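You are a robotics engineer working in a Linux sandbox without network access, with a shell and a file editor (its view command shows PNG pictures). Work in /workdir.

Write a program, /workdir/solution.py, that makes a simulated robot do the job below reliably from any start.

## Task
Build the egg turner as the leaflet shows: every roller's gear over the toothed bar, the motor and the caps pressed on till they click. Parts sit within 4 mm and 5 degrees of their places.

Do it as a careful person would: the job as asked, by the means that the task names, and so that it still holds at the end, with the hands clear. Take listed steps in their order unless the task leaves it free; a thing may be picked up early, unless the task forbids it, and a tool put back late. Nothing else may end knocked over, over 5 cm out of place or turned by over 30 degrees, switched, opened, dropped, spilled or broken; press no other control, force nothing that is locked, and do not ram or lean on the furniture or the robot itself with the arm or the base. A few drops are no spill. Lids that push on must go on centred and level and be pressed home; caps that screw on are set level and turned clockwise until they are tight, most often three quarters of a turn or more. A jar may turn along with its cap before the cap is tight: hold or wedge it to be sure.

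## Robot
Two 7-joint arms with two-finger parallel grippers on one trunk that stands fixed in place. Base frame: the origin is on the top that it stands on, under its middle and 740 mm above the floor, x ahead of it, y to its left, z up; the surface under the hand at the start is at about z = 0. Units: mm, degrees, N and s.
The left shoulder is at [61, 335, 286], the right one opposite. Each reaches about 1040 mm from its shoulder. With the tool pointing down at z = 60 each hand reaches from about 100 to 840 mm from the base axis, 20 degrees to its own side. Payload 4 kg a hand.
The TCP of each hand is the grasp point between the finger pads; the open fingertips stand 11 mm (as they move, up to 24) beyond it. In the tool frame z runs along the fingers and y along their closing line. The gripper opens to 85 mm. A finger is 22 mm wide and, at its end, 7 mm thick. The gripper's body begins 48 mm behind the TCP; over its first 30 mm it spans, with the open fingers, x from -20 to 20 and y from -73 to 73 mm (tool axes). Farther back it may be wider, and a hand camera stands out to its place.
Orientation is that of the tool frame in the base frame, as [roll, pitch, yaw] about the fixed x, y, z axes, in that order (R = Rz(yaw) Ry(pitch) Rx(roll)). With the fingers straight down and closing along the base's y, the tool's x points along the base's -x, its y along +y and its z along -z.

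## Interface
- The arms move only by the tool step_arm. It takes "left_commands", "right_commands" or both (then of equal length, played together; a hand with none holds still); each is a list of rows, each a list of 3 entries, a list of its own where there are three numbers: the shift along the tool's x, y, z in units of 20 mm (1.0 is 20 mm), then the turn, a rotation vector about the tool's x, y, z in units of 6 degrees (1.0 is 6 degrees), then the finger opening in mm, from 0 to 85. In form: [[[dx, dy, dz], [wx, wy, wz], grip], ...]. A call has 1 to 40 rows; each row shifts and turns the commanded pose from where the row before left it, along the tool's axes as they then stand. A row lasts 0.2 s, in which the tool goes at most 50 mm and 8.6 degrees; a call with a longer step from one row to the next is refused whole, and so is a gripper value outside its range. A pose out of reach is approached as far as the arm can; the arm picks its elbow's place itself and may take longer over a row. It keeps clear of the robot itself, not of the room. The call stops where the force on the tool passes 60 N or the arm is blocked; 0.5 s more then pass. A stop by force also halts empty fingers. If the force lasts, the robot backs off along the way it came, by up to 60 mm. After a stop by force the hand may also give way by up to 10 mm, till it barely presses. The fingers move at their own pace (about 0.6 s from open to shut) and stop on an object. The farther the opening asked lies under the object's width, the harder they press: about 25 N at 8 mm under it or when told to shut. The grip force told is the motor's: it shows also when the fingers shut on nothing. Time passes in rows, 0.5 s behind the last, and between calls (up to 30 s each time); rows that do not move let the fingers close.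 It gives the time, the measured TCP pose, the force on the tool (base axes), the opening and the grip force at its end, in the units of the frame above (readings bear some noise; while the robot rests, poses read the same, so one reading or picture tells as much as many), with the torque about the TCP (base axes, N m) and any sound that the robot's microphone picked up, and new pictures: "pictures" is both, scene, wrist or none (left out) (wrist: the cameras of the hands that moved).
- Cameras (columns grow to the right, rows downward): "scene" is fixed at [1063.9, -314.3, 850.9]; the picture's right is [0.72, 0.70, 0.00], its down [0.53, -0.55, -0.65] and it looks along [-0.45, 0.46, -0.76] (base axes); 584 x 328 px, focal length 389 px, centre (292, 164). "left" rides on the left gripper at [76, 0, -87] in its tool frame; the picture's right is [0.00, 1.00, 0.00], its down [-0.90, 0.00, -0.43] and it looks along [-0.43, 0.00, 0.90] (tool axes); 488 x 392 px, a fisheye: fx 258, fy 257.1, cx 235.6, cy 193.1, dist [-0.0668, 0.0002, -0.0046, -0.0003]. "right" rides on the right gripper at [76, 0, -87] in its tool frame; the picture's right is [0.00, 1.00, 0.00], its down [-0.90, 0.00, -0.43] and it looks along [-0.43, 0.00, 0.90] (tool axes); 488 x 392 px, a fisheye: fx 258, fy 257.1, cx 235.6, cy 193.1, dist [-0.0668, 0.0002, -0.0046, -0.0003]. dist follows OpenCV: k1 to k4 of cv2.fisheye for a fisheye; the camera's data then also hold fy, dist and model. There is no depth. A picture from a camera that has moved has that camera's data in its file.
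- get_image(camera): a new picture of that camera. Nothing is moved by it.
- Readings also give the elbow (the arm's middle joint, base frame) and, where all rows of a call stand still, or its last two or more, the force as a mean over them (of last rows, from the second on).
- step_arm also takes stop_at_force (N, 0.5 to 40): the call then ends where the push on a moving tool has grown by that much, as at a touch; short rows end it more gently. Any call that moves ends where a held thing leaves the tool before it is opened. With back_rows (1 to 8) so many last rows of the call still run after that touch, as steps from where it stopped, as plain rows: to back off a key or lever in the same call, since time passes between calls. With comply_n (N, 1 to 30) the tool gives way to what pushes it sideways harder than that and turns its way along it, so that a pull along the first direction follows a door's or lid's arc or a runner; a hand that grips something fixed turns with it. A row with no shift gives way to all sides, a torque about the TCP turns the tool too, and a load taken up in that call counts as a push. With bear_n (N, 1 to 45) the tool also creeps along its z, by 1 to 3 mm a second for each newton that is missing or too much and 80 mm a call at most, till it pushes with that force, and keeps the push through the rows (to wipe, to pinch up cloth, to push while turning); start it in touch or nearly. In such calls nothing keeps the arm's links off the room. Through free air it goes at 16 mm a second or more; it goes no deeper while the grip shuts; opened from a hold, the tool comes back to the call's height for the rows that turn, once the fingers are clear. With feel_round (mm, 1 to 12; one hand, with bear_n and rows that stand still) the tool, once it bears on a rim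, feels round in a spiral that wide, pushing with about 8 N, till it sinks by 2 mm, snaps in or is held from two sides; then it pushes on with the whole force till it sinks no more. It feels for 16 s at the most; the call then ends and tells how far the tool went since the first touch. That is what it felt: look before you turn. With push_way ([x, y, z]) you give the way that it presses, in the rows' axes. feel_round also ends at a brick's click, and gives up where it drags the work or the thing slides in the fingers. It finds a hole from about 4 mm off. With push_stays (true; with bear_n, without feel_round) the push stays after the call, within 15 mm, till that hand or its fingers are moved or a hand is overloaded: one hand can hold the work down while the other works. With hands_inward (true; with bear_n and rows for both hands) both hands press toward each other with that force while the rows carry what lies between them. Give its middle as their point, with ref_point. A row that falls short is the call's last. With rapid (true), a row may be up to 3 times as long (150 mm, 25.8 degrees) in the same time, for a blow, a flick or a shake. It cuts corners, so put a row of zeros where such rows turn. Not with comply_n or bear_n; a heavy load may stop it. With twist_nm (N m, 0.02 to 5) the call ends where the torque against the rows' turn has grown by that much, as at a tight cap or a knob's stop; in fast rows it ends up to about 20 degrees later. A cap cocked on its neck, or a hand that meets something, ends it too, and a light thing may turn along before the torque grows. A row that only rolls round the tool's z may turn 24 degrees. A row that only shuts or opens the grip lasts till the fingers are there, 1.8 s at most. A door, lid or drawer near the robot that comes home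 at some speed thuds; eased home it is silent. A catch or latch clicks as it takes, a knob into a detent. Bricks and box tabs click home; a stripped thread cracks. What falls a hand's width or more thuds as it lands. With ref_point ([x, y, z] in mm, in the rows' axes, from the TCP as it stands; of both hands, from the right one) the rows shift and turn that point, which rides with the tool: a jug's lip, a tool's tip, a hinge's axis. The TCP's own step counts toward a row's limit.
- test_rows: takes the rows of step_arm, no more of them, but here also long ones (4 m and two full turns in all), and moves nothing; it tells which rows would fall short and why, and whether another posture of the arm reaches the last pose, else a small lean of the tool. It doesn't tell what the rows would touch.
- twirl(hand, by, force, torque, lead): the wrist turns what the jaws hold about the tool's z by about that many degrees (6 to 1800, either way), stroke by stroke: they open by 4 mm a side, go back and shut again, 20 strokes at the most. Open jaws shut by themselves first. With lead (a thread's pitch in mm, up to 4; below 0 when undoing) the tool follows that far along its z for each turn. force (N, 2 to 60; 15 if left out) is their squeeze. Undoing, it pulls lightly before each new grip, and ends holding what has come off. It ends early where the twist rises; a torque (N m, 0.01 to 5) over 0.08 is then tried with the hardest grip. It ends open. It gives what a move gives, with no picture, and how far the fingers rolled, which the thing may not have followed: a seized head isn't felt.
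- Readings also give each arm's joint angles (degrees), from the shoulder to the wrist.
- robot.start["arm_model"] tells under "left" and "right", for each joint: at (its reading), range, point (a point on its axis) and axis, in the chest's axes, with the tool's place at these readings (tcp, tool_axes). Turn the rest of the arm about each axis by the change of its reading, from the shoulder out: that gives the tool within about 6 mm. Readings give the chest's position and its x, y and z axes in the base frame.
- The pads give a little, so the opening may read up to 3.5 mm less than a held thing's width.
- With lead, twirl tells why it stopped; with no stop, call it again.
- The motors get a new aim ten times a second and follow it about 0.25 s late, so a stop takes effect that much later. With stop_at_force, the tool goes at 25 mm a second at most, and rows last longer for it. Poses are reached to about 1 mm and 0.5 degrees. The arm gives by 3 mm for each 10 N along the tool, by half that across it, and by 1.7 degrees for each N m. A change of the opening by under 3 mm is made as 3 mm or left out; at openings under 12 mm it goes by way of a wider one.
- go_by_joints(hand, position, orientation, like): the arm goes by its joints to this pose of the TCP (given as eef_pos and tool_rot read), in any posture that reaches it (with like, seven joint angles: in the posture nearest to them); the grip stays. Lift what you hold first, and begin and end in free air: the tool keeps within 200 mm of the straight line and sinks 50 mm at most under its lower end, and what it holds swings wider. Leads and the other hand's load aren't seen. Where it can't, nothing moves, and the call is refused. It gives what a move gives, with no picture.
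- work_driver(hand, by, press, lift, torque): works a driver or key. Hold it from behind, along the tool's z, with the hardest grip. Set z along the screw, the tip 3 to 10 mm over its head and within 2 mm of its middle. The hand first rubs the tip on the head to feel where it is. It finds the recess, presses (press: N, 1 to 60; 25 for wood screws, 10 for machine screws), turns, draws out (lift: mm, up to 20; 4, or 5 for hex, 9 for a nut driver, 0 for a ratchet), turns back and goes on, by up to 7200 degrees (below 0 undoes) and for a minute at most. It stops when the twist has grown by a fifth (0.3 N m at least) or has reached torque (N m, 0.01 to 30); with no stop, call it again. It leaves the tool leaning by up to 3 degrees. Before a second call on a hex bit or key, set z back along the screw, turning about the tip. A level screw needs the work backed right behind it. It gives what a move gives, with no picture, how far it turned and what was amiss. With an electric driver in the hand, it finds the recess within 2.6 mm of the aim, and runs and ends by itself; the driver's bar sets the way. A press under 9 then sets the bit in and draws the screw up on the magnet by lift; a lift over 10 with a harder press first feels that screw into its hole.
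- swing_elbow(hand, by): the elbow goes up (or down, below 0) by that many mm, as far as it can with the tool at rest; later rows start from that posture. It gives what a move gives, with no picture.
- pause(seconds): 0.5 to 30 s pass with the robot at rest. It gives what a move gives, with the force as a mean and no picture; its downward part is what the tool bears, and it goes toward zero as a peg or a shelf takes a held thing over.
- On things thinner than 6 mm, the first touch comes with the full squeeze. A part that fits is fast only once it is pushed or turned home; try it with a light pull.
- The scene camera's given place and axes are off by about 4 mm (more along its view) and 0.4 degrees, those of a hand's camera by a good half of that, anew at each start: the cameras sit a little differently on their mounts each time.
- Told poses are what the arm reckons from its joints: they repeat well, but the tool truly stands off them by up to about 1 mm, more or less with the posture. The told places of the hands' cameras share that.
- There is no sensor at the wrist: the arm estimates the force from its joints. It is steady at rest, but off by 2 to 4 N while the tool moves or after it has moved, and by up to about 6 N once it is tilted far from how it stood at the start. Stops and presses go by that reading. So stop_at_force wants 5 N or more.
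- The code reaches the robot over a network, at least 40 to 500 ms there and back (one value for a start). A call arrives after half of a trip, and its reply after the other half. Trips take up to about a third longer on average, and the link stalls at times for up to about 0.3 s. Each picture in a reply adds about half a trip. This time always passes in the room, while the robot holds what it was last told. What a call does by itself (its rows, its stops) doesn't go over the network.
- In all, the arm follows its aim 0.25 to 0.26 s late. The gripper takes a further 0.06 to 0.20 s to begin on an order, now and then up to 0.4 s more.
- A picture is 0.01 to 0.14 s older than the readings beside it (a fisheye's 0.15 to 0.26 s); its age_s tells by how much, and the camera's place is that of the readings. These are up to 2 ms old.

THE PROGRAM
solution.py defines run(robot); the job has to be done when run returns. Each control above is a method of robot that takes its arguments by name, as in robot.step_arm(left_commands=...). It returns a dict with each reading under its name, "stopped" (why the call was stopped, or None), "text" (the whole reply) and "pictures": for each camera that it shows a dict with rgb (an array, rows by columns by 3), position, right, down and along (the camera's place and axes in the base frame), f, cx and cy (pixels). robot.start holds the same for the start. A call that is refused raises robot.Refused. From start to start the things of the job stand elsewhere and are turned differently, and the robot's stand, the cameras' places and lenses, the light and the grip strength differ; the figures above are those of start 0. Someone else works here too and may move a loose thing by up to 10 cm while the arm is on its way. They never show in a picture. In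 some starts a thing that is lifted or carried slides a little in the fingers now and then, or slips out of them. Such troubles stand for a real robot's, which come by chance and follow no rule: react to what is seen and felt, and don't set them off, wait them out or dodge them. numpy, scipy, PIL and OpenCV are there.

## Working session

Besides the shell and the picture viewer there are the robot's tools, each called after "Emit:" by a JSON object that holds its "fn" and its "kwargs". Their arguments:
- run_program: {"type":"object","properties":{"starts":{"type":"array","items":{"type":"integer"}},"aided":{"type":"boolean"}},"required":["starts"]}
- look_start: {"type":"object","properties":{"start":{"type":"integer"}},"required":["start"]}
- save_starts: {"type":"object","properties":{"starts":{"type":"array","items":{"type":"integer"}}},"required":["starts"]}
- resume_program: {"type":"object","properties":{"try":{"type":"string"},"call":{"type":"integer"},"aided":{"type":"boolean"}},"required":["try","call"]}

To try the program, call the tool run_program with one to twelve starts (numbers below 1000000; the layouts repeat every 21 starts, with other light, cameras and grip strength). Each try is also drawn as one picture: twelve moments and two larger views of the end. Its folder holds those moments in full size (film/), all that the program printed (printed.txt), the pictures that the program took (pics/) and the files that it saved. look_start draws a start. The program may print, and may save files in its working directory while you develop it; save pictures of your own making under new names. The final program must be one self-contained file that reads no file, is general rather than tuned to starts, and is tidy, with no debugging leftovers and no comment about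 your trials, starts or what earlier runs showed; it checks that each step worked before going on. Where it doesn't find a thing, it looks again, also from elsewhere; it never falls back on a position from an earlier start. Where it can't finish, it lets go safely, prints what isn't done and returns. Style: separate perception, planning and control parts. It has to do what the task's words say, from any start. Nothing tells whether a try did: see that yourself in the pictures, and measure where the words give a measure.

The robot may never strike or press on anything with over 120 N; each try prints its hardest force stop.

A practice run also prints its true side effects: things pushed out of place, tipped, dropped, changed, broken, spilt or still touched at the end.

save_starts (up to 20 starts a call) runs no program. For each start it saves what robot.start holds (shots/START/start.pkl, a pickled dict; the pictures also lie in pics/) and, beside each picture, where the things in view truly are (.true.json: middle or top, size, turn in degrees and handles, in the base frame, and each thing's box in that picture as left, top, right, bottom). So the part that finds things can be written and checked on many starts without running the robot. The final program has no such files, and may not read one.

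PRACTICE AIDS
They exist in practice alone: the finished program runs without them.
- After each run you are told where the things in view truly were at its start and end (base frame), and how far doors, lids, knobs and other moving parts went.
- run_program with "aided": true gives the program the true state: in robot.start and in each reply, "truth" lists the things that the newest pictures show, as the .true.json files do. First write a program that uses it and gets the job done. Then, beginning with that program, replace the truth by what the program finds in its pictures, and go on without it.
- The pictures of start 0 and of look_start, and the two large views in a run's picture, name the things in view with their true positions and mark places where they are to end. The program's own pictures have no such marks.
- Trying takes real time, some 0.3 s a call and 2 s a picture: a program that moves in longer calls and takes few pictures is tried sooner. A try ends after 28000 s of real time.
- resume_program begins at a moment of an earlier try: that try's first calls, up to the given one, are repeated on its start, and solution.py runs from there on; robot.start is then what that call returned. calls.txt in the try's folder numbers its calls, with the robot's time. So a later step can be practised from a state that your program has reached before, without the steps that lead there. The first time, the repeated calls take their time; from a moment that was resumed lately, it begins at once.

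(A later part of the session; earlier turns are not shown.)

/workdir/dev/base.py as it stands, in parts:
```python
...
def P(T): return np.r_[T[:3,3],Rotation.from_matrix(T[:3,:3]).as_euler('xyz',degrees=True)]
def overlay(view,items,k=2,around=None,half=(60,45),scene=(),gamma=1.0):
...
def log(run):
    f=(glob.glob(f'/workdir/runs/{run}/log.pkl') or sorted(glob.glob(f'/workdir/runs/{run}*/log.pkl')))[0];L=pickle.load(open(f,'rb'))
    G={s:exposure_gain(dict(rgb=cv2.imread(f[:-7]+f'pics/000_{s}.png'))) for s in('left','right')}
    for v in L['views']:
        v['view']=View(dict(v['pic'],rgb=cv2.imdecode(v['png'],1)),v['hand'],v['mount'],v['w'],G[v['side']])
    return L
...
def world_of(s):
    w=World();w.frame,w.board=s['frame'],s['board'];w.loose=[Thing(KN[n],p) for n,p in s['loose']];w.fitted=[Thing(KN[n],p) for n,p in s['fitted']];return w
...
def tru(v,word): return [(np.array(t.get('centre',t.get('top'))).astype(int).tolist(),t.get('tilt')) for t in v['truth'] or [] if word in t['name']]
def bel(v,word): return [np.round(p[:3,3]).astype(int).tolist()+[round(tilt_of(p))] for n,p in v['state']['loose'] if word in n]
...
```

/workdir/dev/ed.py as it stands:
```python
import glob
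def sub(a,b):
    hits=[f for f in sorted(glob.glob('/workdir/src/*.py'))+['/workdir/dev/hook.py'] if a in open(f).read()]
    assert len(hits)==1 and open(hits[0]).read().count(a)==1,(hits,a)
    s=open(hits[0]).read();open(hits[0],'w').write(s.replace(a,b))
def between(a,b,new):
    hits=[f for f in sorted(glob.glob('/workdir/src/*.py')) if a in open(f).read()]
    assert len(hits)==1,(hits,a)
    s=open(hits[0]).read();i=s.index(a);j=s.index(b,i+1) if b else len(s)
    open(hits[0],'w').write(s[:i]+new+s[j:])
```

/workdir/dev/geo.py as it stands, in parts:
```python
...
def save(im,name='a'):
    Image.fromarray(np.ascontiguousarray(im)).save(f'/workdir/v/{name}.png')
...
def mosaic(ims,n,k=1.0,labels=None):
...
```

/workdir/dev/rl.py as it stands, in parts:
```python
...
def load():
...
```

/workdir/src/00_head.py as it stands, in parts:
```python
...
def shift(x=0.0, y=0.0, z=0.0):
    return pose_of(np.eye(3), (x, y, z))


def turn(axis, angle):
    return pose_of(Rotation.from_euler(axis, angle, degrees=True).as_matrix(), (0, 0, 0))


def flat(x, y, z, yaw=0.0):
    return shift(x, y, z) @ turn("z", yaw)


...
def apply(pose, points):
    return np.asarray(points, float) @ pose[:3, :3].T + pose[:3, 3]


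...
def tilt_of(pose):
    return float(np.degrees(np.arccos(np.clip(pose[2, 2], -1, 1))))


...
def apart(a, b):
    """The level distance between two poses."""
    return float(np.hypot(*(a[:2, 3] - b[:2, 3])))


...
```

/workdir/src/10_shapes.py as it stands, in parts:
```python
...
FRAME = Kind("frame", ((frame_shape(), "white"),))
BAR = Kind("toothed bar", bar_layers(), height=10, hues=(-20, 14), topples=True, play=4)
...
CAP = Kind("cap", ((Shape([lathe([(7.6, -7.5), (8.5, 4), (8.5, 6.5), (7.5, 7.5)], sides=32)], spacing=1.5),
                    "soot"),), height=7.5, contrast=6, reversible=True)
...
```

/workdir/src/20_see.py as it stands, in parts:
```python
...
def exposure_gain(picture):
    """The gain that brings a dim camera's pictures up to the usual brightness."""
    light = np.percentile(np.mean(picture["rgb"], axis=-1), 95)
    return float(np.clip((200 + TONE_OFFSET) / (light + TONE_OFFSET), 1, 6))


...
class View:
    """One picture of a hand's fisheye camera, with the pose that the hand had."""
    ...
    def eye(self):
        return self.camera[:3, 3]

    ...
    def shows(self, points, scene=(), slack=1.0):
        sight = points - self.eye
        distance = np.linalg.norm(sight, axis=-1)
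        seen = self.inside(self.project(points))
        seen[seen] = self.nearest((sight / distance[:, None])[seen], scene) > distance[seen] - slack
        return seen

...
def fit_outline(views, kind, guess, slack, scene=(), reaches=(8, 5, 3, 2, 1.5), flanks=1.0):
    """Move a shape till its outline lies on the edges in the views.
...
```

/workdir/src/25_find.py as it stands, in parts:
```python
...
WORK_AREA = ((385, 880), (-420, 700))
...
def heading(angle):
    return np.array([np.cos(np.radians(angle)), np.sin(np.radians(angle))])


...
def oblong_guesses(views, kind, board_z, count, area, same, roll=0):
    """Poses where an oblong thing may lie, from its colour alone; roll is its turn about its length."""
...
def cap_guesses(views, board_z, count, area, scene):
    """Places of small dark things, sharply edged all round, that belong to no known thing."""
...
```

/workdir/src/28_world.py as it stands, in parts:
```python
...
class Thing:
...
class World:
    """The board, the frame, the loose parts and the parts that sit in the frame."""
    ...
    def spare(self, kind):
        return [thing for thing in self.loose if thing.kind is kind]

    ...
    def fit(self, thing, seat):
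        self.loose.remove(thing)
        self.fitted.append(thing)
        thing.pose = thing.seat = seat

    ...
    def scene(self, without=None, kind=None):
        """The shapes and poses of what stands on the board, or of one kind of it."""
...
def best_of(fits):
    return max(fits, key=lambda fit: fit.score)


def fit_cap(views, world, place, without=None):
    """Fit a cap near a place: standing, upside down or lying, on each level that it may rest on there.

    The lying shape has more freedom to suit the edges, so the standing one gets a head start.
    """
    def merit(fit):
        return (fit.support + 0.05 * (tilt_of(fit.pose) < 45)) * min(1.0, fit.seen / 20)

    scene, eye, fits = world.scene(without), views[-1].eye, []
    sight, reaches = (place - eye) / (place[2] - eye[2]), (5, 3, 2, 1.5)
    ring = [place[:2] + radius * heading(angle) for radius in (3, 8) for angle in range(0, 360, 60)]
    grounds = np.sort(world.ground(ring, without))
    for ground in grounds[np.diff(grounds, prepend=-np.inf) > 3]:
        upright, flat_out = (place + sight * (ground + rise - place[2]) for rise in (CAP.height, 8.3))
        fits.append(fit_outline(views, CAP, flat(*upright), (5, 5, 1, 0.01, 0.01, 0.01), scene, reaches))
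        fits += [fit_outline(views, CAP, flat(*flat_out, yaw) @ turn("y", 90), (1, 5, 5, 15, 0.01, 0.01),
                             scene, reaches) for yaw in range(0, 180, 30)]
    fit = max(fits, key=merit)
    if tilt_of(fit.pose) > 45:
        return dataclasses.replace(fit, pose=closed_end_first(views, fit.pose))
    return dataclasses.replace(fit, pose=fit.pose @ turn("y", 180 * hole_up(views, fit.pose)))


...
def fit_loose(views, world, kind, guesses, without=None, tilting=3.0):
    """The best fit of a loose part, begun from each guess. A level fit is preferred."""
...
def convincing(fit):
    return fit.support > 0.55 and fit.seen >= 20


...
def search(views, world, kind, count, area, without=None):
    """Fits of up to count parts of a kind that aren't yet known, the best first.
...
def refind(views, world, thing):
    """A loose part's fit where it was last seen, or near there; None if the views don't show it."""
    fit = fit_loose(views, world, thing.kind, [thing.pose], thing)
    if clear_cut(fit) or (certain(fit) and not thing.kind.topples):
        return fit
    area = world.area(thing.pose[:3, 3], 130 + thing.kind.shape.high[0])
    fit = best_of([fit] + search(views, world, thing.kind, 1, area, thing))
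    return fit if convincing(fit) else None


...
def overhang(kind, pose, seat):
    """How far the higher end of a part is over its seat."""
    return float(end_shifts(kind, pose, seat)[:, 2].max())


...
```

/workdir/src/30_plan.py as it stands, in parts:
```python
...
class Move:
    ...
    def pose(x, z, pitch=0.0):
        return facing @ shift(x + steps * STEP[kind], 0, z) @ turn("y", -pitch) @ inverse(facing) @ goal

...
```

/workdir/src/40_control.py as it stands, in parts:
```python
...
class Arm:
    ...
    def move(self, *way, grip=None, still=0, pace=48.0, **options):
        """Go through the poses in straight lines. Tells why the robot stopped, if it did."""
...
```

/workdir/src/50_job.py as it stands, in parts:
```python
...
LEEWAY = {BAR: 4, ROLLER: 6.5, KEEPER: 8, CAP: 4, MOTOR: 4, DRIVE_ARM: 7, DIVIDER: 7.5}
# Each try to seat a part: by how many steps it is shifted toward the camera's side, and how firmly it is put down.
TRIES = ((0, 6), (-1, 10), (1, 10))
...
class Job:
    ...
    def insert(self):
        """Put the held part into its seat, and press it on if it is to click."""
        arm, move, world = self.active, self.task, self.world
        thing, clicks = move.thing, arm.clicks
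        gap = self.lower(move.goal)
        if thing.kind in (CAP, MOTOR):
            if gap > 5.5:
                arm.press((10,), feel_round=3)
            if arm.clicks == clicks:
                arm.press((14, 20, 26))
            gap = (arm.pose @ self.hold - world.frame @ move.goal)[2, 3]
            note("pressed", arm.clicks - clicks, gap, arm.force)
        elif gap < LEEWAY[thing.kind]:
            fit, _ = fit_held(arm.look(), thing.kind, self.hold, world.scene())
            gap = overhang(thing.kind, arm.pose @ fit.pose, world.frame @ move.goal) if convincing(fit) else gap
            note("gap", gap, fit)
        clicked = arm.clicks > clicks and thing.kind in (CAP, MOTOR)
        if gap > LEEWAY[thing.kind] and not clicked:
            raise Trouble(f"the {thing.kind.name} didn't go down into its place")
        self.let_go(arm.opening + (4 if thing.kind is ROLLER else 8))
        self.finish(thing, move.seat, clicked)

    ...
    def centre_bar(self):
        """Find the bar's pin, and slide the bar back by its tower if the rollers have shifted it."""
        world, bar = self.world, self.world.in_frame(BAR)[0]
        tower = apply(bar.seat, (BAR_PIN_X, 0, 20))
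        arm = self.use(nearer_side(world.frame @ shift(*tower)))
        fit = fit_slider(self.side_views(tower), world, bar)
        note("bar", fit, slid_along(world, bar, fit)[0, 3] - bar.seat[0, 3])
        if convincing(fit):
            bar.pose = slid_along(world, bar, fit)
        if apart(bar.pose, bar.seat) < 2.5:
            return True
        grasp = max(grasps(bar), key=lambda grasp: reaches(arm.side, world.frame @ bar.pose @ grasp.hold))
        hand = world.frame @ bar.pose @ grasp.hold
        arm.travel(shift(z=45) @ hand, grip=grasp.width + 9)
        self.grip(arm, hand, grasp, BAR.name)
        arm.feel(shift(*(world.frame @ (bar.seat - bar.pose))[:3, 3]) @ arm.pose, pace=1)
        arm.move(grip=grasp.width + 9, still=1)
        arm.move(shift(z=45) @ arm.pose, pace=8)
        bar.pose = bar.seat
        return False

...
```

```bash
cd /workdir; for d in runs/024_* runs/025_* runs/026_*; do echo -n "$(basename $d): "; grep -A2 "down toothed" $d/printed.txt | grep -v "^--" | tr -s ' ' | sed 's/down toothed bar//; s/check toothed bar/chk/' | cut -c1-60 | tr '\n' '|' | cut -c1-200; echo; done; grep -n -A22 "def lower" src_bak3/50_job.py
```

```text
024_start102:   [-0.1 0.6 -0.1] [1.3 1.9 2.7] False| gap 0.1 0.94/0.92/79| chk 0.99/0.97/148 [-0.1 0.6 -1.8] [-0.4 0.6 -1.5]|

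024_start105:   [ 1. -0.3 0.1] [-0.6 0. 0.8] False| gap 0.0 0.91/0.90/86| chk 0.93/0.93/151 [-0.1 1.2 -0.7] [ 0.7 1.2 -0.9]|

024_start108:   [ 0.4 -0.2 0.2] [ 0.9 0.1 -0.4] False| gap 0.7 0.81/0.91/79| chk 0.98/1.00/151 [ 0. 1.1 -0.7] [-0.5 1.1 -1.2]|

024_start17:   [0.9 0.1 6.2] [-1. 0.1 -1. ] True|Trouble: the toothed bar didn't go down into its place.|[c27 v16 t125] recover |  [ 0.7 -0.4 1.6] [-0.3 0.5 4.2] False| gap 1.8 0.91/0.90/81| chk 0.95/0.90/150 [-0.

024_start326:   [0.4 0.2 0.6] [1.1 1. 0.9] True| gap 0.2 0.95/0.92/83| chk 0.99/0.97/146 [-0.1 0.9 -1.8] [-0.7 0.9 0.1]|

024_start335:   [ 0.1 0.4 -0. ] [-0.5 0.8 2.5] True| gap 0.5 0.93/0.90/81| chk 0.94/0.94/147 [ 0.1 0.5 -2.2] [-0.5 0.5 -0.6]|

025_start400:   [0.6 1.3 0.9] [ 1. -0.4 0.3] True| gap 1.3 0.93/0.90/87| chk 0.71/0.79/158 [ 0.1 1.4 -2.3] [-0. 1.4 -0.5]|

025_start401:   [ 0.8 -0.5 0.6] [0.4 0.3 1.2] False| gap 1.8 0.93/0.92/82| chk 0.88/0.86/145 [-0.2 0.5 -0.6] [-0.6 0.5 -0.6]|

025_start402:   [ 0.1 0.4 -0.2] [ 1.6 -1.6 0.9] False| gap 0.5 0.94/0.89/77| chk 0.99/0.95/149 [-0.2 -0. -2. ] [-0.4 -0. -1.1]|

025_start403:   [0.4 0.3 1.7] [0.1 0.1 0.3] True| gap 2.0 0.94/0.90/83| chk 0.96/0.88/151 [ 0.2 1.2 -1.9] [-0.1 1.2 -0.9]|

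025_start404:   [0.5 0.2 0.1] [ 3.7 -0.4 0.4] False| gap 0.1 0.95/0.95/80| chk 0.94/0.91/145 [ 0. 0.3 -2.2] [ 0.5 0.3 -1.8]|

025_start405:   [ 0.4 -0. 0.3] [ 0.4 0.2 -1.9] False| gap 0.5 0.95/0.92/85| chk 0.99/0.95/151 [-0.4 1. -2.5] [-0.6 1. -0.4]|

025_start406:   [0.9 1.2 0.7] [ 1.5 -0.2 2.7] False| gap 0.1 0.90/0.87/84| chk 0.96/0.92/145 [ 0.1 1.6 -0.4] [-0.2 1.6 0.2]|

025_start407:   [0.6 0.1 0.8] [-0.1 -0.3 1.2] False| gap 0.9 0.92/0.92/85| chk 0.97/0.93/152 [-0. 1. -1.5] [-0.5 1. -0.4]|

025_start408:   [0.1 0.4 0.5] [-0.3 1.2 4.1] False| gap 1.3 0.95/0.89/77| chk 0.95/0.97/147 [-0.2 0.5 -1.6] [-0.7 0.5 -0.1]|

025_start409:   [0.2 0. 7.9] [ 3.7 0.9 -0.3] True|Trouble: the toothed bar didn't go down into its place.|[c27 v16 t127] recover |  [0.4 0.2 2.2] [2.1 0.6 6.9] False| gap 2.4 0.88/0.87/84| chk 0.94/0.93/151 [ 0.1 2

025_start410:   [ 0.4 -0.3 1. ] [0.5 0.4 2.3] True| gap 0.9 0.95/0.92/79| chk 0.98/0.94/146 [ 0.1 0.7 -1.8] [-0.2 0.7 -0.5]|

025_start411:   [ 0.2 -0.1 0.1] [ 0.7 -0.3 0.3] False| gap 0.7 0.93/0.90/84| chk 0.92/0.93/151 [ 0.1 0.6 -1.6] [-0.6 0.6 -1.3]|

026_start326:   [ 0.4 -0.5 0.4] [1.9 0.7 5. ] False| gap 5.6 0.95/0.94/77|Trouble: the toothed bar didn't go down into its place.|  [ 0.2 -0.2 0.9] [2.2 0.1 5.2] False| gap 4.7 0.95/0.94/78|Trouble: the toothed bar

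026_start402:   [0.8 0.2 0.3] [ 0.5 -2.3 1. ] False| gap 0.1 0.95/0.90/83| chk 0.96/0.92/149 [-0.1 0.7 -1.8] [ 0.6 0.6 -1.3]|

026_start406:   [ 0.7 -0.6 1.3] [0.9 1.1 3.5] False| gap 1.0 0.89/0.90/83| chk 0.97/0.94/146 [ 0. 0.5 -0.6] [ 0. 0.5 -0.2]|

026_start407:   [ 0.7 0.1 -0.1] [ 0.3 -0.4 1.6] False| gap 0.2 0.81/0.90/86| chk 0.98/0.95/152 [ 0.2 1.2 -1.9] [ 0. 1.2 -1.3]|

026_start408:   [ 0.1 -0.1 0.9] [0.2 1.2 1.8] False| gap 2.6 0.95/0.92/78| chk 0.95/0.92/148 [-0.4 0.9 -2. ] [-0.9 0.8 -0.1]|

026_start412:   [0.8 0.6 0.7] [1.4 0.9 2.5] True| gap 0.3 0.94/0.90/84| chk 0.94/0.89/149 [-0.1 1.2 -2.5] [-0.3 1.2 -0.4]|

286:    def lower(self, goal):
287-        """Bring the held part down into its seat. Tells how high over that it came to rest.
288-
289-        A part that has slid in the fingers is known less well, so the hand feels deeper for its seat.
290-        """
291-        arm, kind = self.active, self.held.kind
292-        first, last = BAR_APPROACH if kind is BAR else (np.eye(4), np.eye(4))
293-        self.line_up(first @ goal)
294-        steps, force = TRIES[self.misses]
295-        goal, beyond = goal @ shift(x=steps * STEP[kind]), 5.0 if self.slid else 0.5
296-        over, hand = (self.world.frame @ step @ goal @ inverse(self.hold) for step in (first, last))
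297-        arm.go(shift(z=ENTRY[kind] + 2) @ over, shift(z=ENTRY[kind]) @ hand, still=1, pace=5, stop_at_force=10)
298-        gap = arm.feel(shift(z=-beyond) @ hand, force, pace=2.5) - beyond
299-        note("down " + kind.name, (arm.pose - hand)[:3, 3], arm.force, arm.reply["stopped"] is not None)
300-        return gap
301-
302-    def press_home(self, thing):
303-        """Press a cap or the motor with the fingertips. Tells whether it has clicked or is down."""
304-        arm, clicks = self.active, self.active.clicks
305-        opening, top = (20, MOTOR_TOP) if thing.kind is MOTOR else (0, CAP.shape.high[2])
306-        place = apply(self.world.frame @ thing.seat, (0, 0, top + fingertip(opening)))
307-        hand = hand_pose(place, yaw_of(arm.pose))
308-        arm.go(shift(z=30) @ hand)
```

```bash
cd /workdir/dev; cat > t.py <<'EOF'
from base import *
L=log('026_start326')
ims=[]
for i in range(15,23):
    v=L['views'][i];s=v['state']
    print(i,v['who'][0],'frame',P(s['frame']),'bar',[(t.get('centre'),t.get('yaw'),t.get('tilt')) for t in v['truth'] if 'bar' in t['name']], 'bel', P(v['hand']@s['hold']) if s['held'] else '')
for i in (16,18,20):
    v=L['views'][i];s=v['state']
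    far=apply(v['hand']@s['hold'],(-110,0,3))
    ims.append(overlay(v['view'],[],k=5,around=far,half=(45,40),gamma=1.3))
save(mosaic(ims,3))
EOF
python t.py | cut -c1-260
```

```text
15 line_up frame [530.81 150.11  11.71   0.    -0.    90.07] bar [([463.0, 176.0, 96.0], 90.0, 2)] bel [462.12 175.19  79.92   0.1    0.    89.9 ]
16 insert frame [529.45 149.98  11.24   0.     0.    90.24] bar [([461.0, 176.0, 35.0], 90.0, 0)] bel [461.08 173.73  17.08  -0.2    1.09  90.15]
17 line_up frame [529.45 149.98  11.24   0.     0.    90.24] bar [([461.0, 176.0, 97.0], 90.0, 1)] bel [461.02 174.35  79.95  -0.1    0.09  90.15]
18 insert frame [528.88 150.39  10.87   0.     0.    90.44] bar [([460.0, 177.0, 34.0], 90.0, 0)] bel [460.08 175.24  16.52  -0.3    0.78  90.26]
19 line_up frame [528.88 150.39  10.87   0.     0.    90.44] bar [([460.0, 176.0, 96.0], 90.0, 1)] bel [459.68 174.71  78.12   0.2   -0.12  90.36]
20 insert frame [528.01 150.42  10.53   0.     0.    90.62] bar [([459.0, 175.0, 34.0], 91.0, 0)] bel [458.68 173.11  15.92   0.1    0.53  90.57]
21 side_views frame [528.01 150.42  10.53   0.     0.    90.62] bar [([459.0, 175.0, 35.0], 91.0, 0)] bel 
22 side_views frame [528.01 150.42  10.53   0.     0.    90.62] bar [([459.0, 175.0, 35.0], 91.0, 0)] bel 
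```

View /workdir/v/a.png

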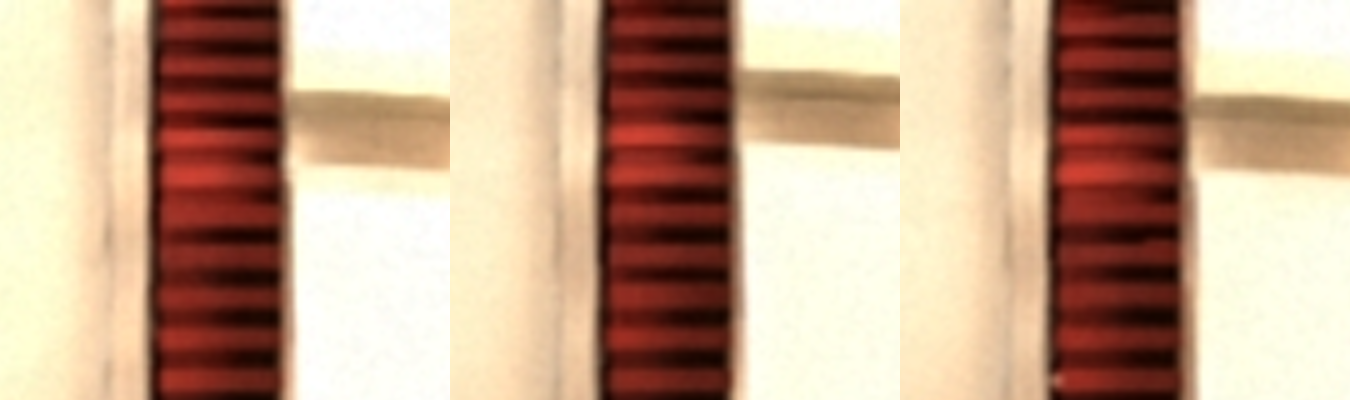

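```bash
cd /workdir/dev; cat > e.py <<'EOF'
from ed import *
sub('''            gap = overhang(thing.kind, arm.pose @ fit.pose, world.frame @ move.goal) if convincing(fit) else gap
''','''            if convincing(fit):
                gap = overhang(thing.kind, arm.pose @ fit.pose, world.frame @ move.goal) - BAR_SAG * (thing.kind is BAR)
''')
sub('''# Each try to seat a part:''','''BAR_SAG = 3.0                   # by how much the held bar's free end may hang lower than it looks
# Each try to seat a part:''')
EOF
python e.py; cat > t.py <<'EOF'
from base import *
L=log('025_start400')
for i in range(78,104):
    v=L['views'][i];print(i,v['who'][:2],[c for c,_ in tru(v,'cap') if c[2]<40],bel(v,'cap'))
vs=[L['views'][i]['view'] for i in (82,83,84)]
w=world_of(L['views'][82]['state'])
tr=[np.array(c,float) for c,_ in tru(L['views'][84],'cap')]
for th in w.spare(CAP):
    area=w.area(th.pose[:3,3],138)
    print(th.pose[:3,3],[(p.round(),round(s,2)) for p,s in cap_guesses(vs,w.level,4,area,w.scene(th))])
f=fit_cap(vs,w,np.array([651.,47,17]));print(P(f.pose),f.support,f.seen)
for v in vs:
    f=fit_cap([v],w,np.array([651.,47,17]));print(P(f.pose),f.support,f.seen)
save(mosaic([overlay(v,[(CAP.shape,flat(651,47,17))],k=6,around=(651,47,17),half=(36,30),scene=w.scene()) for v in vs],3))
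EOF
python t.py | cut -c1-260
```

```text
78 ['side_views', 'review'] [[680, 162, 17], [739, 201, 17], [750, 105, 8], [649, -18, 17]] [[739, 201, 16, 0], [750, 105, 7, 0], [680, 162, 15, 0], [649, -18, 16, 0]]
79 ['examine', 'choose'] [[680, 162, 17], [739, 201, 17], [750, 105, 8], [649, -18, 17]] [[739, 201, 16, 0], [750, 105, 7, 0], [680, 162, 15, 0], [649, -18, 16, 0]]
80 ['examine', 'choose'] [[680, 162, 17], [739, 201, 17], [750, 105, 8], [649, -18, 17]] [[739, 201, 16, 0], [750, 105, 7, 0], [680, 162, 15, 0], [649, -18, 16, 0]]
81 ['pick', 'g'] [[680, 162, 17], [739, 201, 17], [750, 105, 8], [651, 47, 17]] [[739, 201, 16, 0], [750, 105, 7, 0], [680, 162, 15, 0], [649, -18, 16, 0]]
82 ['examine', 'choose'] [[680, 162, 17], [739, 201, 17], [750, 105, 8], [651, 47, 17]] [[739, 201, 16, 0], [750, 105, 7, 0], [680, 162, 15, 0], [649, -18, 16, 0]]
83 ['examine', 'choose'] [[680, 162, 17], [739, 201, 17], [750, 105, 8], [651, 47, 17]] [[739, 201, 16, 0], [750, 105, 7, 0], [680, 162, 15, 0], [649, -18, 16, 0]]
84 ['examine', 'choose'] [[680, 162, 17], [739, 201, 17], [750, 105, 8], [651, 47, 17]] [[739, 201, 16, 0], [750, 105, 7, 0], [680, 162, 15, 0], [649, -18, 16, 0]]
85 ['examine', 'choose'] [[680, 162, 17], [739, 201, 17], [750, 105, 8], [651, 47, 17]] [[739, 201, 16, 0], [750, 105, 7, 0], [680, 162, 15, 0]]
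86 ['examine', 'choose'] [[680, 162, 17], [739, 201, 17], [750, 105, 8], [651, 47, 17]] [[739, 201, 16, 0], [750, 105, 7, 0], [680, 162, 15, 0]]
87 ['pick', 'g'] [[680, 162, 17], [739, 201, 17], [750, 105, 8], [651, 47, 17]] [[739, 201, 16, 0], [750, 105, 7, 0], [680, 162, 15, 0]]
88 ['line_up', 'lower'] [[680, 162, 17], [750, 105, 8], [651, 47, 17]] [[750, 105, 7, 0], [680, 162, 15, 0]]
89 ['examine', 'choose'] [[680, 162, 17], [750, 105, 8], [651, 47, 17]] [[750, 105, 7, 0], [680, 162, 15, 0]]
90 ['examine', 'choose'] [[680, 162, 17], [750, 105, 8], [651, 47, 17]] [[750, 105, 7, 0], [680, 162, 15, 0]]
91 ['pick', 'g'] [[680, 162, 17], [750, 105, 8], [651, 47, 17]] [[750, 105, 7, 0], [680, 162, 16, 0]]
92 ['line_up', 'lower'] [[750, 105, 8], [651, 47, 17]] [[750, 105, 7, 0]]
93 ['examine', 'choose'] [[750, 105, 8], [651, 47, 17]] [[750, 105, 7, 0]]
94 ['examine', 'choose'] [[750, 105, 8], [651, 47, 17]] [[750, 105, 7, 0]]
95 ['pick', 'g'] [[750, 105, 8], [651, 47, 17]] [[750, 105, 6, 0]]
96 ['line_up', 'lower'] [[651, 47, 17]] []
97 ['look_over', 'survey'] [[651, 47, 17]] []
98 ['look_over', 'survey'] [[651, 47, 17]] []
99 ['look_over', 'survey'] [[651, 47, 17]] []
100 ['look_over', 'survey'] [[651, 47, 17]] []
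101 ['examine', 'choose'] [[651, 47, 17]] [[652, 47, 17, 0]]
102 ['examine', 'choose'] [[651, 47, 17]] [[652, 47, 17, 0]]
103 ['examine', 'choose'] [[651, 47, 17]] [[784, -92, 8, 90]]
[739.22 201.24  15.56] [(array([741., 185.,  16.]), 0.16), (array([744., 170.,  16.]), 0.1), (array([689., 138.,  16.]), 0.09), (array([779., 119.,  16.]), 0.05)]
[749.94 104.74   6.64] [(array([748.,  93.,  16.]), 0.59), (array([656.,  43.,  16.]), 0.52), (array([744., 174.,  16.]), 0.12), (array([784., -10.,  16.]), 0.11)]
[680.4  162.07  15.42] [(array([682., 154.,  16.]), 0.65), (array([655.,  43.,  16.]), 0.49), (array([684., 169.,  16.]), 0.18), (array([688., 140.,  16.]), 0.11)]
[649.02 -17.79  15.84] [(array([656.,  43.,  16.]), 0.51), (array([711., -73.,  16.]), 0.1), (array([635.,  19.,  16.]), 0.09), (array([692., -73.,  16.]), 0.07)]
[651.05  47.06  15.7    0.    -0.     0.  ] 0.648854961832061 131
[651.42  46.69  16.3    0.    -0.     0.  ] 0.6458333333333334 48
[650.98  46.91  16.17   0.    -0.     0.  ] 0.7291666666666666 48
[651.51  46.89  16.19  -0.     0.     0.  ] 0.6 35
```

View /workdir/v/a.png

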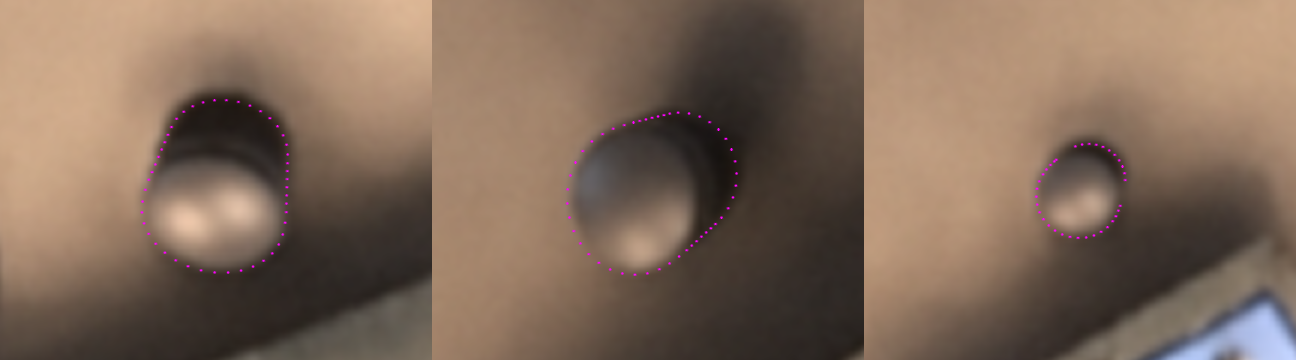

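```bash
cd /workdir/dev; cat > t.py <<'EOF'
from base import *
L=log('025_start400')
vs=[L['views'][i]['view'] for i in (82,83,84)]
w=world_of(L['views'][82]['state']);th=w.spare(CAP)[3]
for q in (vs[:2],vs):
    area=w.area(th.pose[:3,3],138)
    for p,s in cap_guesses(q,w.level,4,area,w.scene(th))[:2]:
        f=fit_cap(q,w,p,th);print(p,round(s,2),P(f.pose),round(f.support,2),f.seen)
print()
vs=[L['views'][i]['view'] for i in (101,102)]
w=world_of(L['views'][101]['state']);th=w.spare(CAP)[0]
f=fit_loose(vs,w,CAP,[th.pose],th);print(P(f.pose),f.support,f.ends,f.seen)
for f in search(vs,w,CAP,3,w.area(th.pose[:3,3],138),th): print(P(f.pose),f.support,f.ends,f.seen)
for i in range(101,min(118,len(L['views']))):
    v=L['views'][i];print(i,v['who'][:2],[c for c,_ in tru(v,'cap') if c[2]<40],bel(v,'cap'))
save(mosaic([overlay(v,[(CAP.shape,flat(651,47,17))],k=6,around=(651,47,17),half=(36,30),scene=w.scene(th)) for v in vs]+[overlay(vs[0],[],k=6,around=(784,-92,8),half=(36,30))],3))
EOF
python t.py | cut -c1-260
```

```text
[656.    43.21  15.69] 0.51 [655.07  42.    16.15  -0.     0.     0.  ] 0.3 96
[711.   -72.79  15.69] 0.1 [712.61 -72.13  16.28   0.     0.    -0.  ] 0.31 36
[656.    43.21  15.69] 0.51 [ 651.82   46.     16.7  -176.11   90.   -146.84] 0.45 146
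[711.   -72.79  15.69] 0.1 [712.6  -72.13  16.27   0.     0.    -0.  ] 0.17 64

[651.22  46.64  16.74   0.     0.    -0.  ] 0.5789473684210527 0.6578947368421053 76
[783.87 -92.39   8.3  -86.9   90.     0.  ] 0.5833333333333334 0.6538461538461539 48
101 ['examine', 'choose'] [[651, 47, 17]] [[652, 47, 17, 0]]
102 ['examine', 'choose'] [[651, 47, 17]] [[652, 47, 17, 0]]
103 ['examine', 'choose'] [[651, 47, 17]] [[784, -92, 8, 90]]
104 ['examine', 'choose'] [[651, 47, 17]] [[784, -92, 8, 90]]
105 ['examine', 'choose'] [[651, 47, 17]] [[784, -92, 8, 90]]
106 ['look_over', 'survey'] [[651, 47, 17]] []
107 ['look_over', 'survey'] [[651, 47, 17]] []
108 ['look_over', 'survey'] [[651, 47, 17]] []
109 ['look_over', 'survey'] [[651, 47, 17]] []
110 ['examine', 'choose'] [[651, 47, 17]] [[651, 47, 16, 0]]
111 ['examine', 'choose'] [[651, 47, 17]] [[651, 47, 16, 0]]
112 ['pick', 'g'] [[651, 47, 17]] [[651, 47, 16, 0]]
113 ['line_up', 'lower'] [] []
114 ['examine', 'choose'] [] []
115 ['examine', 'choose'] [] []
116 ['pick', 'g'] [] []
117 ['line_up', 'lower'] [] []<sys>:0: UserWarning: Gimbal lock detected. Setting third angle to zero since it is not possible to uniquely determine all angles.
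```

View /workdir/v/a.png

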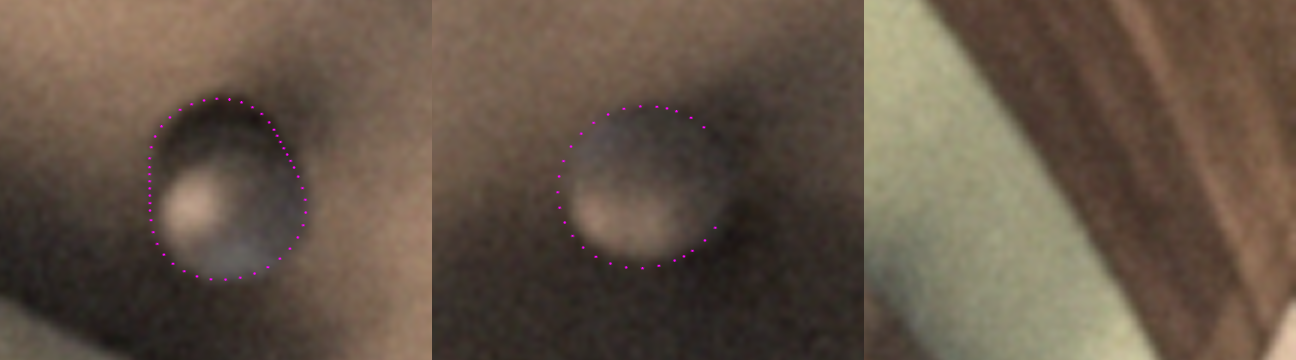

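```bash
cd /workdir/dev; ls /workdir/runs | cut -d_ -f1 | uniq -c | tr '\n' ' '; cat > capset.py <<'EOF'
from base import *
import os
out=[]
for d in sorted(glob.glob('/workdir/runs/0[12]*')):
    n=os.path.basename(d)
    if int(n[:3])<15 or not os.path.exists(d+'/log.pkl'): continue
    L=pickle.load(open(d+'/log.pkl','rb'));V=L['views']
    if not V or not any(v.get('truth') for v in V) or not os.path.exists(d+'/pics/000_left.png'): continue
    G={s:exposure_gain(dict(rgb=cv2.imread(d+f'/pics/000_{s}.png'))) for s in('left','right')}
    i=0
    while i<len(V)-1:
        a,b=V[i],V[i+1]
        if a['who'][0]==b['who'][0]=='examine' and a['side']==b['side'] and (a['hand']@a['mount'])[2,3]<215 and a['truth'] and b['truth']:
            ca=[(np.array(t['centre'],float),t.get('tilt') or 0) for t in a['truth'] if 'cap' in t['name']]
            cb=[np.array(t['centre'],float) for t in b['truth'] if 'cap' in t['name']]
            caps=[(c,t) for c,t in ca if c[2]<30 and any(np.linalg.norm(c-o)<2 for o in cb)]
            out.append(dict(run=n,i=i,raw=[{k:v[k] for k in('pic','png','hand','mount','w')} for v in (a,b)],gain=G[a['side']],state=a['state'],caps=caps));i+=2
        else: i+=1
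pickle.dump(out,open('/tmp/caps.pkl','wb'));print(len(out),len({o['run'] for o in out}))
EOF
python capset.py
```

```text
      1 003       1 004       1 005       1 006       1 007       8 008      12 009       1 010       3 011       8 012      12 013      12 014       6 020       4 021       6 022       6 023       6 024      12 025       6 026 477 46
```

```bash
cd /workdir/dev; cat > captest.py <<'EOF'
import os;os.environ['OMP_NUM_THREADS']=os.environ['OPENBLAS_NUM_THREADS']='1'
from base import *
cv2.setNumThreads(1)
import multiprocessing as mp,warnings;warnings.simplefilter('ignore')
D=pickle.load(open('/tmp/caps.pkl','rb'))
def prep(k):
    r=D[k];vs=[View(dict(v['pic'],rgb=cv2.imdecode(v['png'],1)),v['hand'],v['mount'],v['w'],r['gain']) for v in r['raw']]
    w=world_of(r['state']);w.loose=[t for t in w.loose if t.kind is not CAP]
    caps=[Thing(CAP,flat(*c)@turn('y',t)) for c,t in r['caps']];w.loose+=caps
    mid=vs[1].eye[:2];near=[t for t in caps if np.linalg.norm(t.pose[:2,3]-mid)<110 and tilt_of(t.pose)<10 and all(v.shows(t.pose[None,:3,3]+(0,0,7),w.scene(t))[0] for v in vs)]
    return vs,w,near
def one(k):
    vs,w,near=prep(k);rng=np.random.default_rng(k);out=[]
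    for t in near[:2]:
        true=t.pose;t.pose=shift(*(50*heading(rng.uniform(0,360))))@true
        f=refind(vs,w,t);t.pose=true
        out.append(('moved',k,true[:3,3],None if f is None else (f.pose,f.support,f.seen)))
    if k%2==0:
        t=Thing(CAP,flat(*(vs[1].eye[:2]+rng.uniform(-40,40,2)),w.level+7.5));
        if all(apart(t.pose,o.pose)>25 for o in w.loose):
            w.loose.append(t);f=refind(vs,w,t);out.append(('absent',k,t.pose[:3,3],None if f is None else (f.pose,f.support,f.seen)))
    return out
if __name__=='__main__':
    t0=time.time();ks=list(range(0,len(D),int(sys.argv[1])))
    R=sum(mp.Pool(2).map(one,ks,4),[]);pickle.dump(R,open('/tmp/capres.pkl','wb'))
    M=[r for r in R if r[0]=='moved'];A=[r for r in R if r[0]=='absent']
    ok=[r for r in M if r[3] and np.linalg.norm(r[3][0][:3,3]-r[2])<3 and tilt_of(r[3][0])<45]
    print('moved',len(M),'ok',len(ok),'none',sum(r[3] is None for r in M),'support pct',np.percentile([r[3][1] for r in ok],[2,10,50]).round(2))
    print('wrong',[(r[1],round(np.linalg.norm(r[3][0][:3,3]-r[2])),round(tilt_of(r[3][0])),round(r[3][1],2)) for r in M if r[3] and not any(r is o for o in ok)][:25])
    print('none',[r[1] for r in M if r[3] is None][:40])
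    print('absent',len(A),'false',[(r[1],r[3][0][:3,3].round().astype(int).tolist(),round(tilt_of(r[3][0])),round(r[3][1],2),r[3][2]) for r in A if r[3]][:20]);print('time',round(time.time()-t0))
EOF
timeout 570 python captest.py 3
```

```text
moved 105 ok 92 none 11 support pct [0.73 0.82 0.94]
wrong [(267, 92, 90, 0.61), (369, 192, 90, 0.58)]
none [54, 57, 126, 144, 207, 231, 309, 366, 375, 432, 453]
absent 59 false [(60, [801, 24, 8], 90, 0.58, 50), (66, [413, 331, 9], 90, 0.64, 50), (114, [438, -236, 18], 90, 0.56, 41), (228, [782, 383, 9], 90, 0.62, 50), (234, [786, 335, 8], 90, 0.62, 50)]
time 212
```

```bash
cd /workdir/dev; cat > t.py <<'EOF'
from captest import *
R=pickle.load(open('/tmp/capres.pkl','rb'));ims=[]
for r in R:
    if r[0]=='moved' and (r[3] is None or np.linalg.norm(r[3][0][:3,3]-r[2])>3):
        vs,w,near=prep(r[1]);t=min(near,key=lambda t:np.linalg.norm(t.pose[:3,3]-r[2]))
        g=cap_guesses(vs,w.level,4,w.area(t.pose[:3,3],138),w.scene(t))
        f=fit_cap(vs,w,r[2],t)
        print(r[1],D[r[1]]['run'],r[2],[(round(np.linalg.norm(p[:2]-r[2][:2])),round(s,2)) for p,s in g],'at truth %.2f %d tilt %d'%(f.support,f.seen,tilt_of(f.pose)))
        ims.append(np.vstack([overlay(v,[],k=2,around=r[2],half=(36,36)) for v in vs]))
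save(mosaic(ims,7))
EOF
python t.py | cut -c1-200
```

```text
54 020_start2029 [629.  47.  17.] [(7, 0.13), (19, 0.05), (115, 0.04), (65, 0.03)] at truth 0.76 72 tilt 0
57 020_start2029 [629.  47.  17.] [(7, 0.1), (59, 0.04), (113, 0.04), (134, 0.04)] at truth 0.60 68 tilt 0
126 021_start2029 [635. -19.  17.] [(7, 0.48), (9, 0.09), (135, 0.06), (113, 0.05)] at truth 0.95 98 tilt 0
144 022_start301 [652.  71.  17.] [(6, 0.41), (98, 0.08), (68, 0.07), (110, 0.06)] at truth 0.84 87 tilt 0
207 022_start310 [786. 211.  17.] [(5, 0.3), (19, 0.15), (96, 0.13), (34, 0.12)] at truth 0.75 80 tilt 0
231 022_start313 [684. 261.  17.] [(6, 0.59), (120, 0.12), (20, 0.11), (108, 0.11)] at truth 0.70 91 tilt 0
267 023_start320 [ 750. -309.    8.] [(8, 0.44), (92, 0.12), (11, 0.11), (92, 0.1)] at truth 0.94 96 tilt 0
309 023_start332 [732. -15.  17.] [(7, 0.39), (8, 0.26), (45, 0.13), (81, 0.12)] at truth 0.95 77 tilt 0
366 025_start400 [739. 201.  17.] [(9, 0.31), (64, 0.15), (129, 0.14), (34, 0.14)] at truth 0.66 74 tilt 0
369 025_start400 [651.  47.  17.] [(6, 0.19), (128, 0.08), (137, 0.08), (71, 0.06)] at truth 0.58 76 tilt 0
375 025_start401 [749. 201.   8.] [(4, 0.4), (71, 0.17), (33, 0.17), (138, 0.16)] at truth 0.76 79 tilt 0
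432 025_start410 [658. -21.  17.] [(7, 0.38), (154, 0.07), (86, 0.06), (138, 0.06)] at truth 0.84 98 tilt 0
453 026_start406 [651.   9.  17.] [(6, 0.28), (77, 0.08), (182, 0.05), (16, 0.05)] at truth 0.90 81 tilt 0
```

View /workdir/v/a.png

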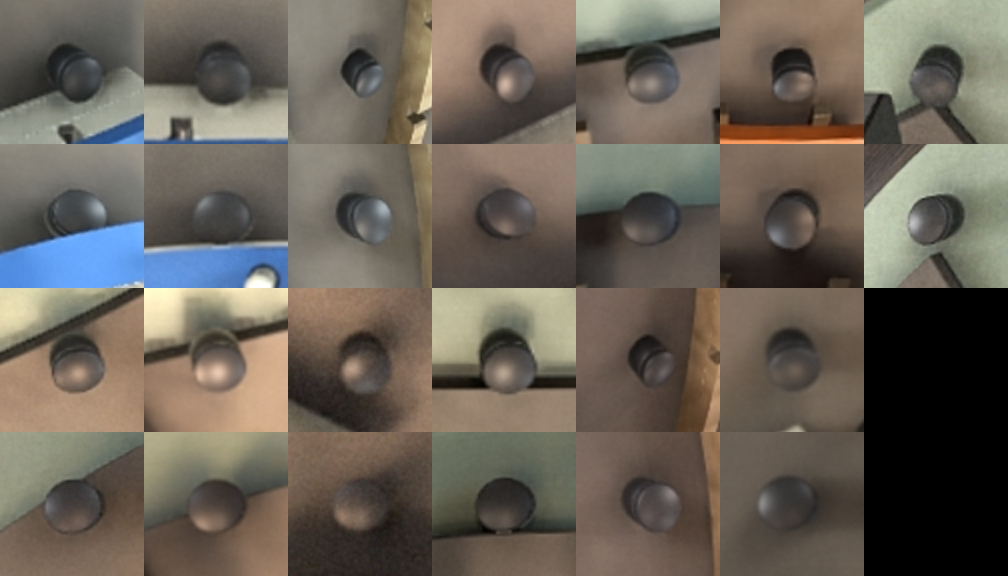

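```bash
cd /workdir/dev; cat > e.py <<'EOF'
from ed import *
sub('''        fits.append(fit_outline(views, CAP, flat(*upright), (5, 5, 1, 0.01, 0.01, 0.01), scene, reaches))
''','''        fits += [fit_outline(views, CAP, flat(*upright) @ shift(*aside), (5, 5, 1, 0.01, 0.01, 0.01), scene, reaches)
                 for aside in [(0, 0)] + [6 * heading(angle) for angle in range(0, 360, 60)]]
''')
sub('''    fit = best_of([fit] + search(views, world, thing.kind, 1, area, thing))
    return fit if convincing(fit) else None
''','''    found = [other for other in search(views, world, thing.kind, 1, area, thing)
             if apart(other.pose, thing.pose) < 25 or other.support > 0.65]
    fit = best_of([fit] + found)
    return fit if convincing(fit) else None
''')
EOF
python e.py; timeout 575 python captest.py 3
```

```text
moved 105 ok 101 none 2 support pct [0.71 0.81 0.94]
wrong [(255, 54, 0, 0.81), (291, 42, 0, 0.98)]
none [57, 369]
absent 59 false [(168, [579, 21, 18], 0, 0.57, 51)]
time 325
```

```bash
cd /workdir/dev; cat > t.py <<'EOF'
from captest import *
R=pickle.load(open('/tmp/capres.pkl','rb'))
for r in R:
    if r[1] in (255,291,168) and r[3]: print(r[0],r[1],r[2].round(),r[3][0][:3,3].round(),[c.tolist() for c,_ in D[r[1]]['caps']])
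for k,r in enumerate(D):
    if any(t>30 for c,t in r['caps']):
        vs,w,_=prep(k)
        for t in w.spare(CAP):
            if tilt_of(t.pose)>30 and apart(t.pose,vs[1].camera)<70:
                f=fit_cap(vs,w,t.pose[:3,3]+(2,-2,0),t);print(k,r['run'],t.pose[:3,3],round(tilt_of(t.pose)),'->',f.pose[:3,3].round(),round(tilt_of(f.pose)),round(f.support,2))
EOF
python t.py | cut -c1-200 | head -40
```

```text
moved 168 [636. -23.  17.] [636. -23.  16.] [[751.0, 182.0, 8.0], [739.0, -10.0, 17.0], [636.0, -23.0, 17.0], [709.0, 235.0, 17.0]]
absent 168 [588.  18.  17.] [579.  21.  18.] [[751.0, 182.0, 8.0], [739.0, -10.0, 17.0], [636.0, -23.0, 17.0], [709.0, 235.0, 17.0]]
moved 255 [723. 151.  17.] [750. 105.   8.] [[723.0, 151.0, 17.0], [750.0, 105.0, 8.0]]
moved 255 [750. 105.   8.] [750. 105.   8.] [[723.0, 151.0, 17.0], [750.0, 105.0, 8.0]]
moved 291 [588.  -4.  17.] [588.  -3.  15.] [[588.0, -4.0, 17.0], [630.0, -7.0, 17.0], [761.0, 223.0, 8.0], [751.0, 375.0, 8.0]]
moved 291 [630.  -7.  17.] [588.  -3.  15.] [[588.0, -4.0, 17.0], [630.0, -7.0, 17.0], [761.0, 223.0, 8.0], [751.0, 375.0, 8.0]]
2 020_start105 [757.  59.   8.] 90 -> [757.  59.   9.] 90 0.85
3 020_start105 [ 550. -121.   17.] 87 -> [ 550. -121.   18.] 90 0.88
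5 020_start105 [758. 156.   8.] 90 -> [759. 157.   9.] 90 0.85
6 020_start105 [ 550. -120.   17.] 90 -> [ 551. -120.   18.] 90 0.92
32 020_start2005 [751. 182.   8.] 90 -> [750. 182.   8.] 90 0.68
38 020_start2005 [686. 118.  17.] 87 -> [686. 119.  18.] 90 0.89
39 020_start2005 [ 550. -122.   17.] 87 -> [ 550. -121.   17.] 90 0.89
41 020_start2005 [751. 182.   8.] 90 -> [751. 183.  10.] 90 0.7
42 020_start2005 [ 549. -121.   17.] 90 -> [ 549. -121.   18.] 90 0.99
80 021_start105 [757.  59.   8.] 90 -> [757.  60.   9.] 90 0.82
81 021_start105 [ 550. -120.   17.] 90 -> [ 550. -120.   18.] 90 0.92
83 021_start105 [758. 156.   8.] 90 -> [759. 157.   8.] 90 0.83
84 021_start105 [ 550. -123.   17.] 87 -> [ 550. -123.   18.] 90 0.94
97 021_start108 [762. 328.  17.] 87 -> [762. 328.  17.] 90 0.87
98 021_start108 [762. 328.  17.] 87 -> [762. 328.  18.] 90 0.89
100 021_start108 [ 558. -221.   17.] 90 -> [ 558. -221.   17.] 90 0.99
108 021_start2005 [751. 182.   8.] 90 -> [750. 183.  10.] 90 0.71
111 021_start2005 [676. 133.  17.] 87 -> [676. 134.  19.] 90 0.91
112 021_start2005 [676. 133.  17.] 87 -> [676. 134.  19.] 90 0.83
113 021_start2005 [ 553. -122.   17.] 90 -> [ 553. -121.   18.] 90 0.87
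115 021_start2005 [751. 182.   8.] 90 -> [752. 183.  10.] 90 0.73
116 021_start2005 [ 549. -120.   17.] 87 -> [ 549. -120.   17.] 90 0.97
128 021_start2029 [633. 180.  17.] 87 -> [633. 180.  18.] 90 0.81
129 021_start2029 [581. 400.  17.] 87 -> [582. 400.  18.] 90 1.0
142 022_start301 [750. 230.  11.] 138 -> [751. 231.   9.] 90 0.49
147 022_start301 [750. 230.  11.] 138 -> [752. 230.   9.] 180 0.49
152 022_start301 [750. 230.  11.] 138 -> [752. 230.   9.] 180 0.56
153 022_start301 [571. 399.  17.] 180 -> [572. 400.  18.] 180 0.99
154 022_start301 [577. 397.  17.] 87 -> [578. 397.  18.] 90 0.95
172 022_start304 [751. 182.   8.] 90 -> [750. 182.   8.] 90 0.61
176 022_start304 [751. 182.   8.] 90 -> [751. 182.   8.] 90 0.68
177 022_start304 [ 551. -121.   17.] 90 -> [ 551. -120.   18.] 90 0.97
178 022_start304 [ 551. -121.   17.] 90 -> [ 550. -120.   17.] 90 0.94
274 023_start323 [748. 256.   8.] 87 -> [747. 257.   7.] 90 0.92
```

```bash
cd /workdir/dev; head -5 ../runs/025_start403/printed.txt; cat > t.py <<'EOF'
from base import *
L=log('025_start403');V=L['views']
for i in range(0,16): print(i,V[i]['side'],V[i]['who'][:2],None if V[i]['state']['frame'] is None else P(V[i]['state']['frame']))
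vs=[V[i]['view'] for i in (0,1)];w=World()
F=V[15]['state']['frame']
for gs in oblong_guesses(vs,FRAME,w.level,3,WORK_AREA,()):
    for g in gs:
        f=fit_outline(vs,FRAME,g,(15,15,3,.01,.01,5),[],(12,8,5,3,2,1.5));print(P(g),P(f.pose),round(f.support,2),f.seen)
f=fit_outline(vs,FRAME,F,(15,15,3,.01,.01,5),[],(12,8,5,3,2,1.5));print('true',P(f.pose),round(f.support,2),f.seen)
save(mosaic([overlay(v,[(FRAME.shape,F)],k=1) for v in vs],2))
EOF
python t.py | cut -c1-200
```

```text
Trouble: the frame isn't in sight.
[c13 v8 t52] recover 
[c35 v22 t155] pick left toothed bar cost 0.0 [582. 380.  20.]
  held 0.94/0.87/125  [0.7 0.  0.  0.  0.  0. ]
  down toothed bar [0.4 0.3 1.7] [0.1 0.1 0.3] True
0 right ['look_over', 'get_ready'] None
1 right ['look_over', 'get_ready'] None
2 right ['calibrate', 'get_ready'] None
3 right ['calibrate', 'get_ready'] None
4 right ['calibrate', 'get_ready'] None
5 right ['calibrate', 'get_ready'] None
6 left ['look_over', 'get_ready'] [530.15 148.91  10.31   0.03   0.11  89.67]
7 left ['look_over', 'get_ready'] [530.15 148.91  10.31   0.03   0.11  89.67]
8 right ['look_over', 'get_ready'] [530.15 148.91  10.31   0.03   0.11  89.67]
9 right ['look_over', 'get_ready'] [530.15 148.91  10.31   0.03   0.11  89.67]
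10 right ['calibrate', 'get_ready'] [530.15 148.91  10.31   0.03   0.11  89.67]
11 right ['calibrate', 'get_ready'] [530.15 148.91  10.31   0.03   0.11  89.67]
12 right ['calibrate', 'get_ready'] [530.15 148.91  10.31   0.03   0.11  89.67]
13 right ['calibrate', 'get_ready'] [530.15 148.91  10.31   0.03   0.11  89.67]
14 left ['look_over', 'get_ready'] [530.31 148.66  10.26  -0.01   0.11  89.82]
15 left ['look_over', 'get_ready'] [530.31 148.66  10.26  -0.01   0.11  89.82]
[525.  206.    9.2   0.    0.  -90. ] [527.32 204.85  17.     0.    -0.   -89.8 ] 0.58 809
[525.  146.    9.2   0.    0.   90. ] [526.65 148.42  12.66   0.     0.    89.97] 0.96 852
[ 677.  -218.     9.2    0.     0.   -90. ] [ 679.55 -236.43   -9.41   -0.     -0.    -90.24] 0.26 923
[ 677.  -278.     9.2    0.     0.    90. ] [ 676.78 -260.16    1.64   -0.      0.     87.  ] 0.2 889
[677.  210.    9.2   0.    0.  -90. ] [686.18 217.42  -2.31  -0.     0.   -89.47] 0.19 757
[677.  150.    9.2   0.    0.   90. ] [673.36 139.84   8.58   0.     0.    90.08] 0.01 837
true [526.64 148.43  12.59  -0.     0.11  89.98] 0.96 851
```

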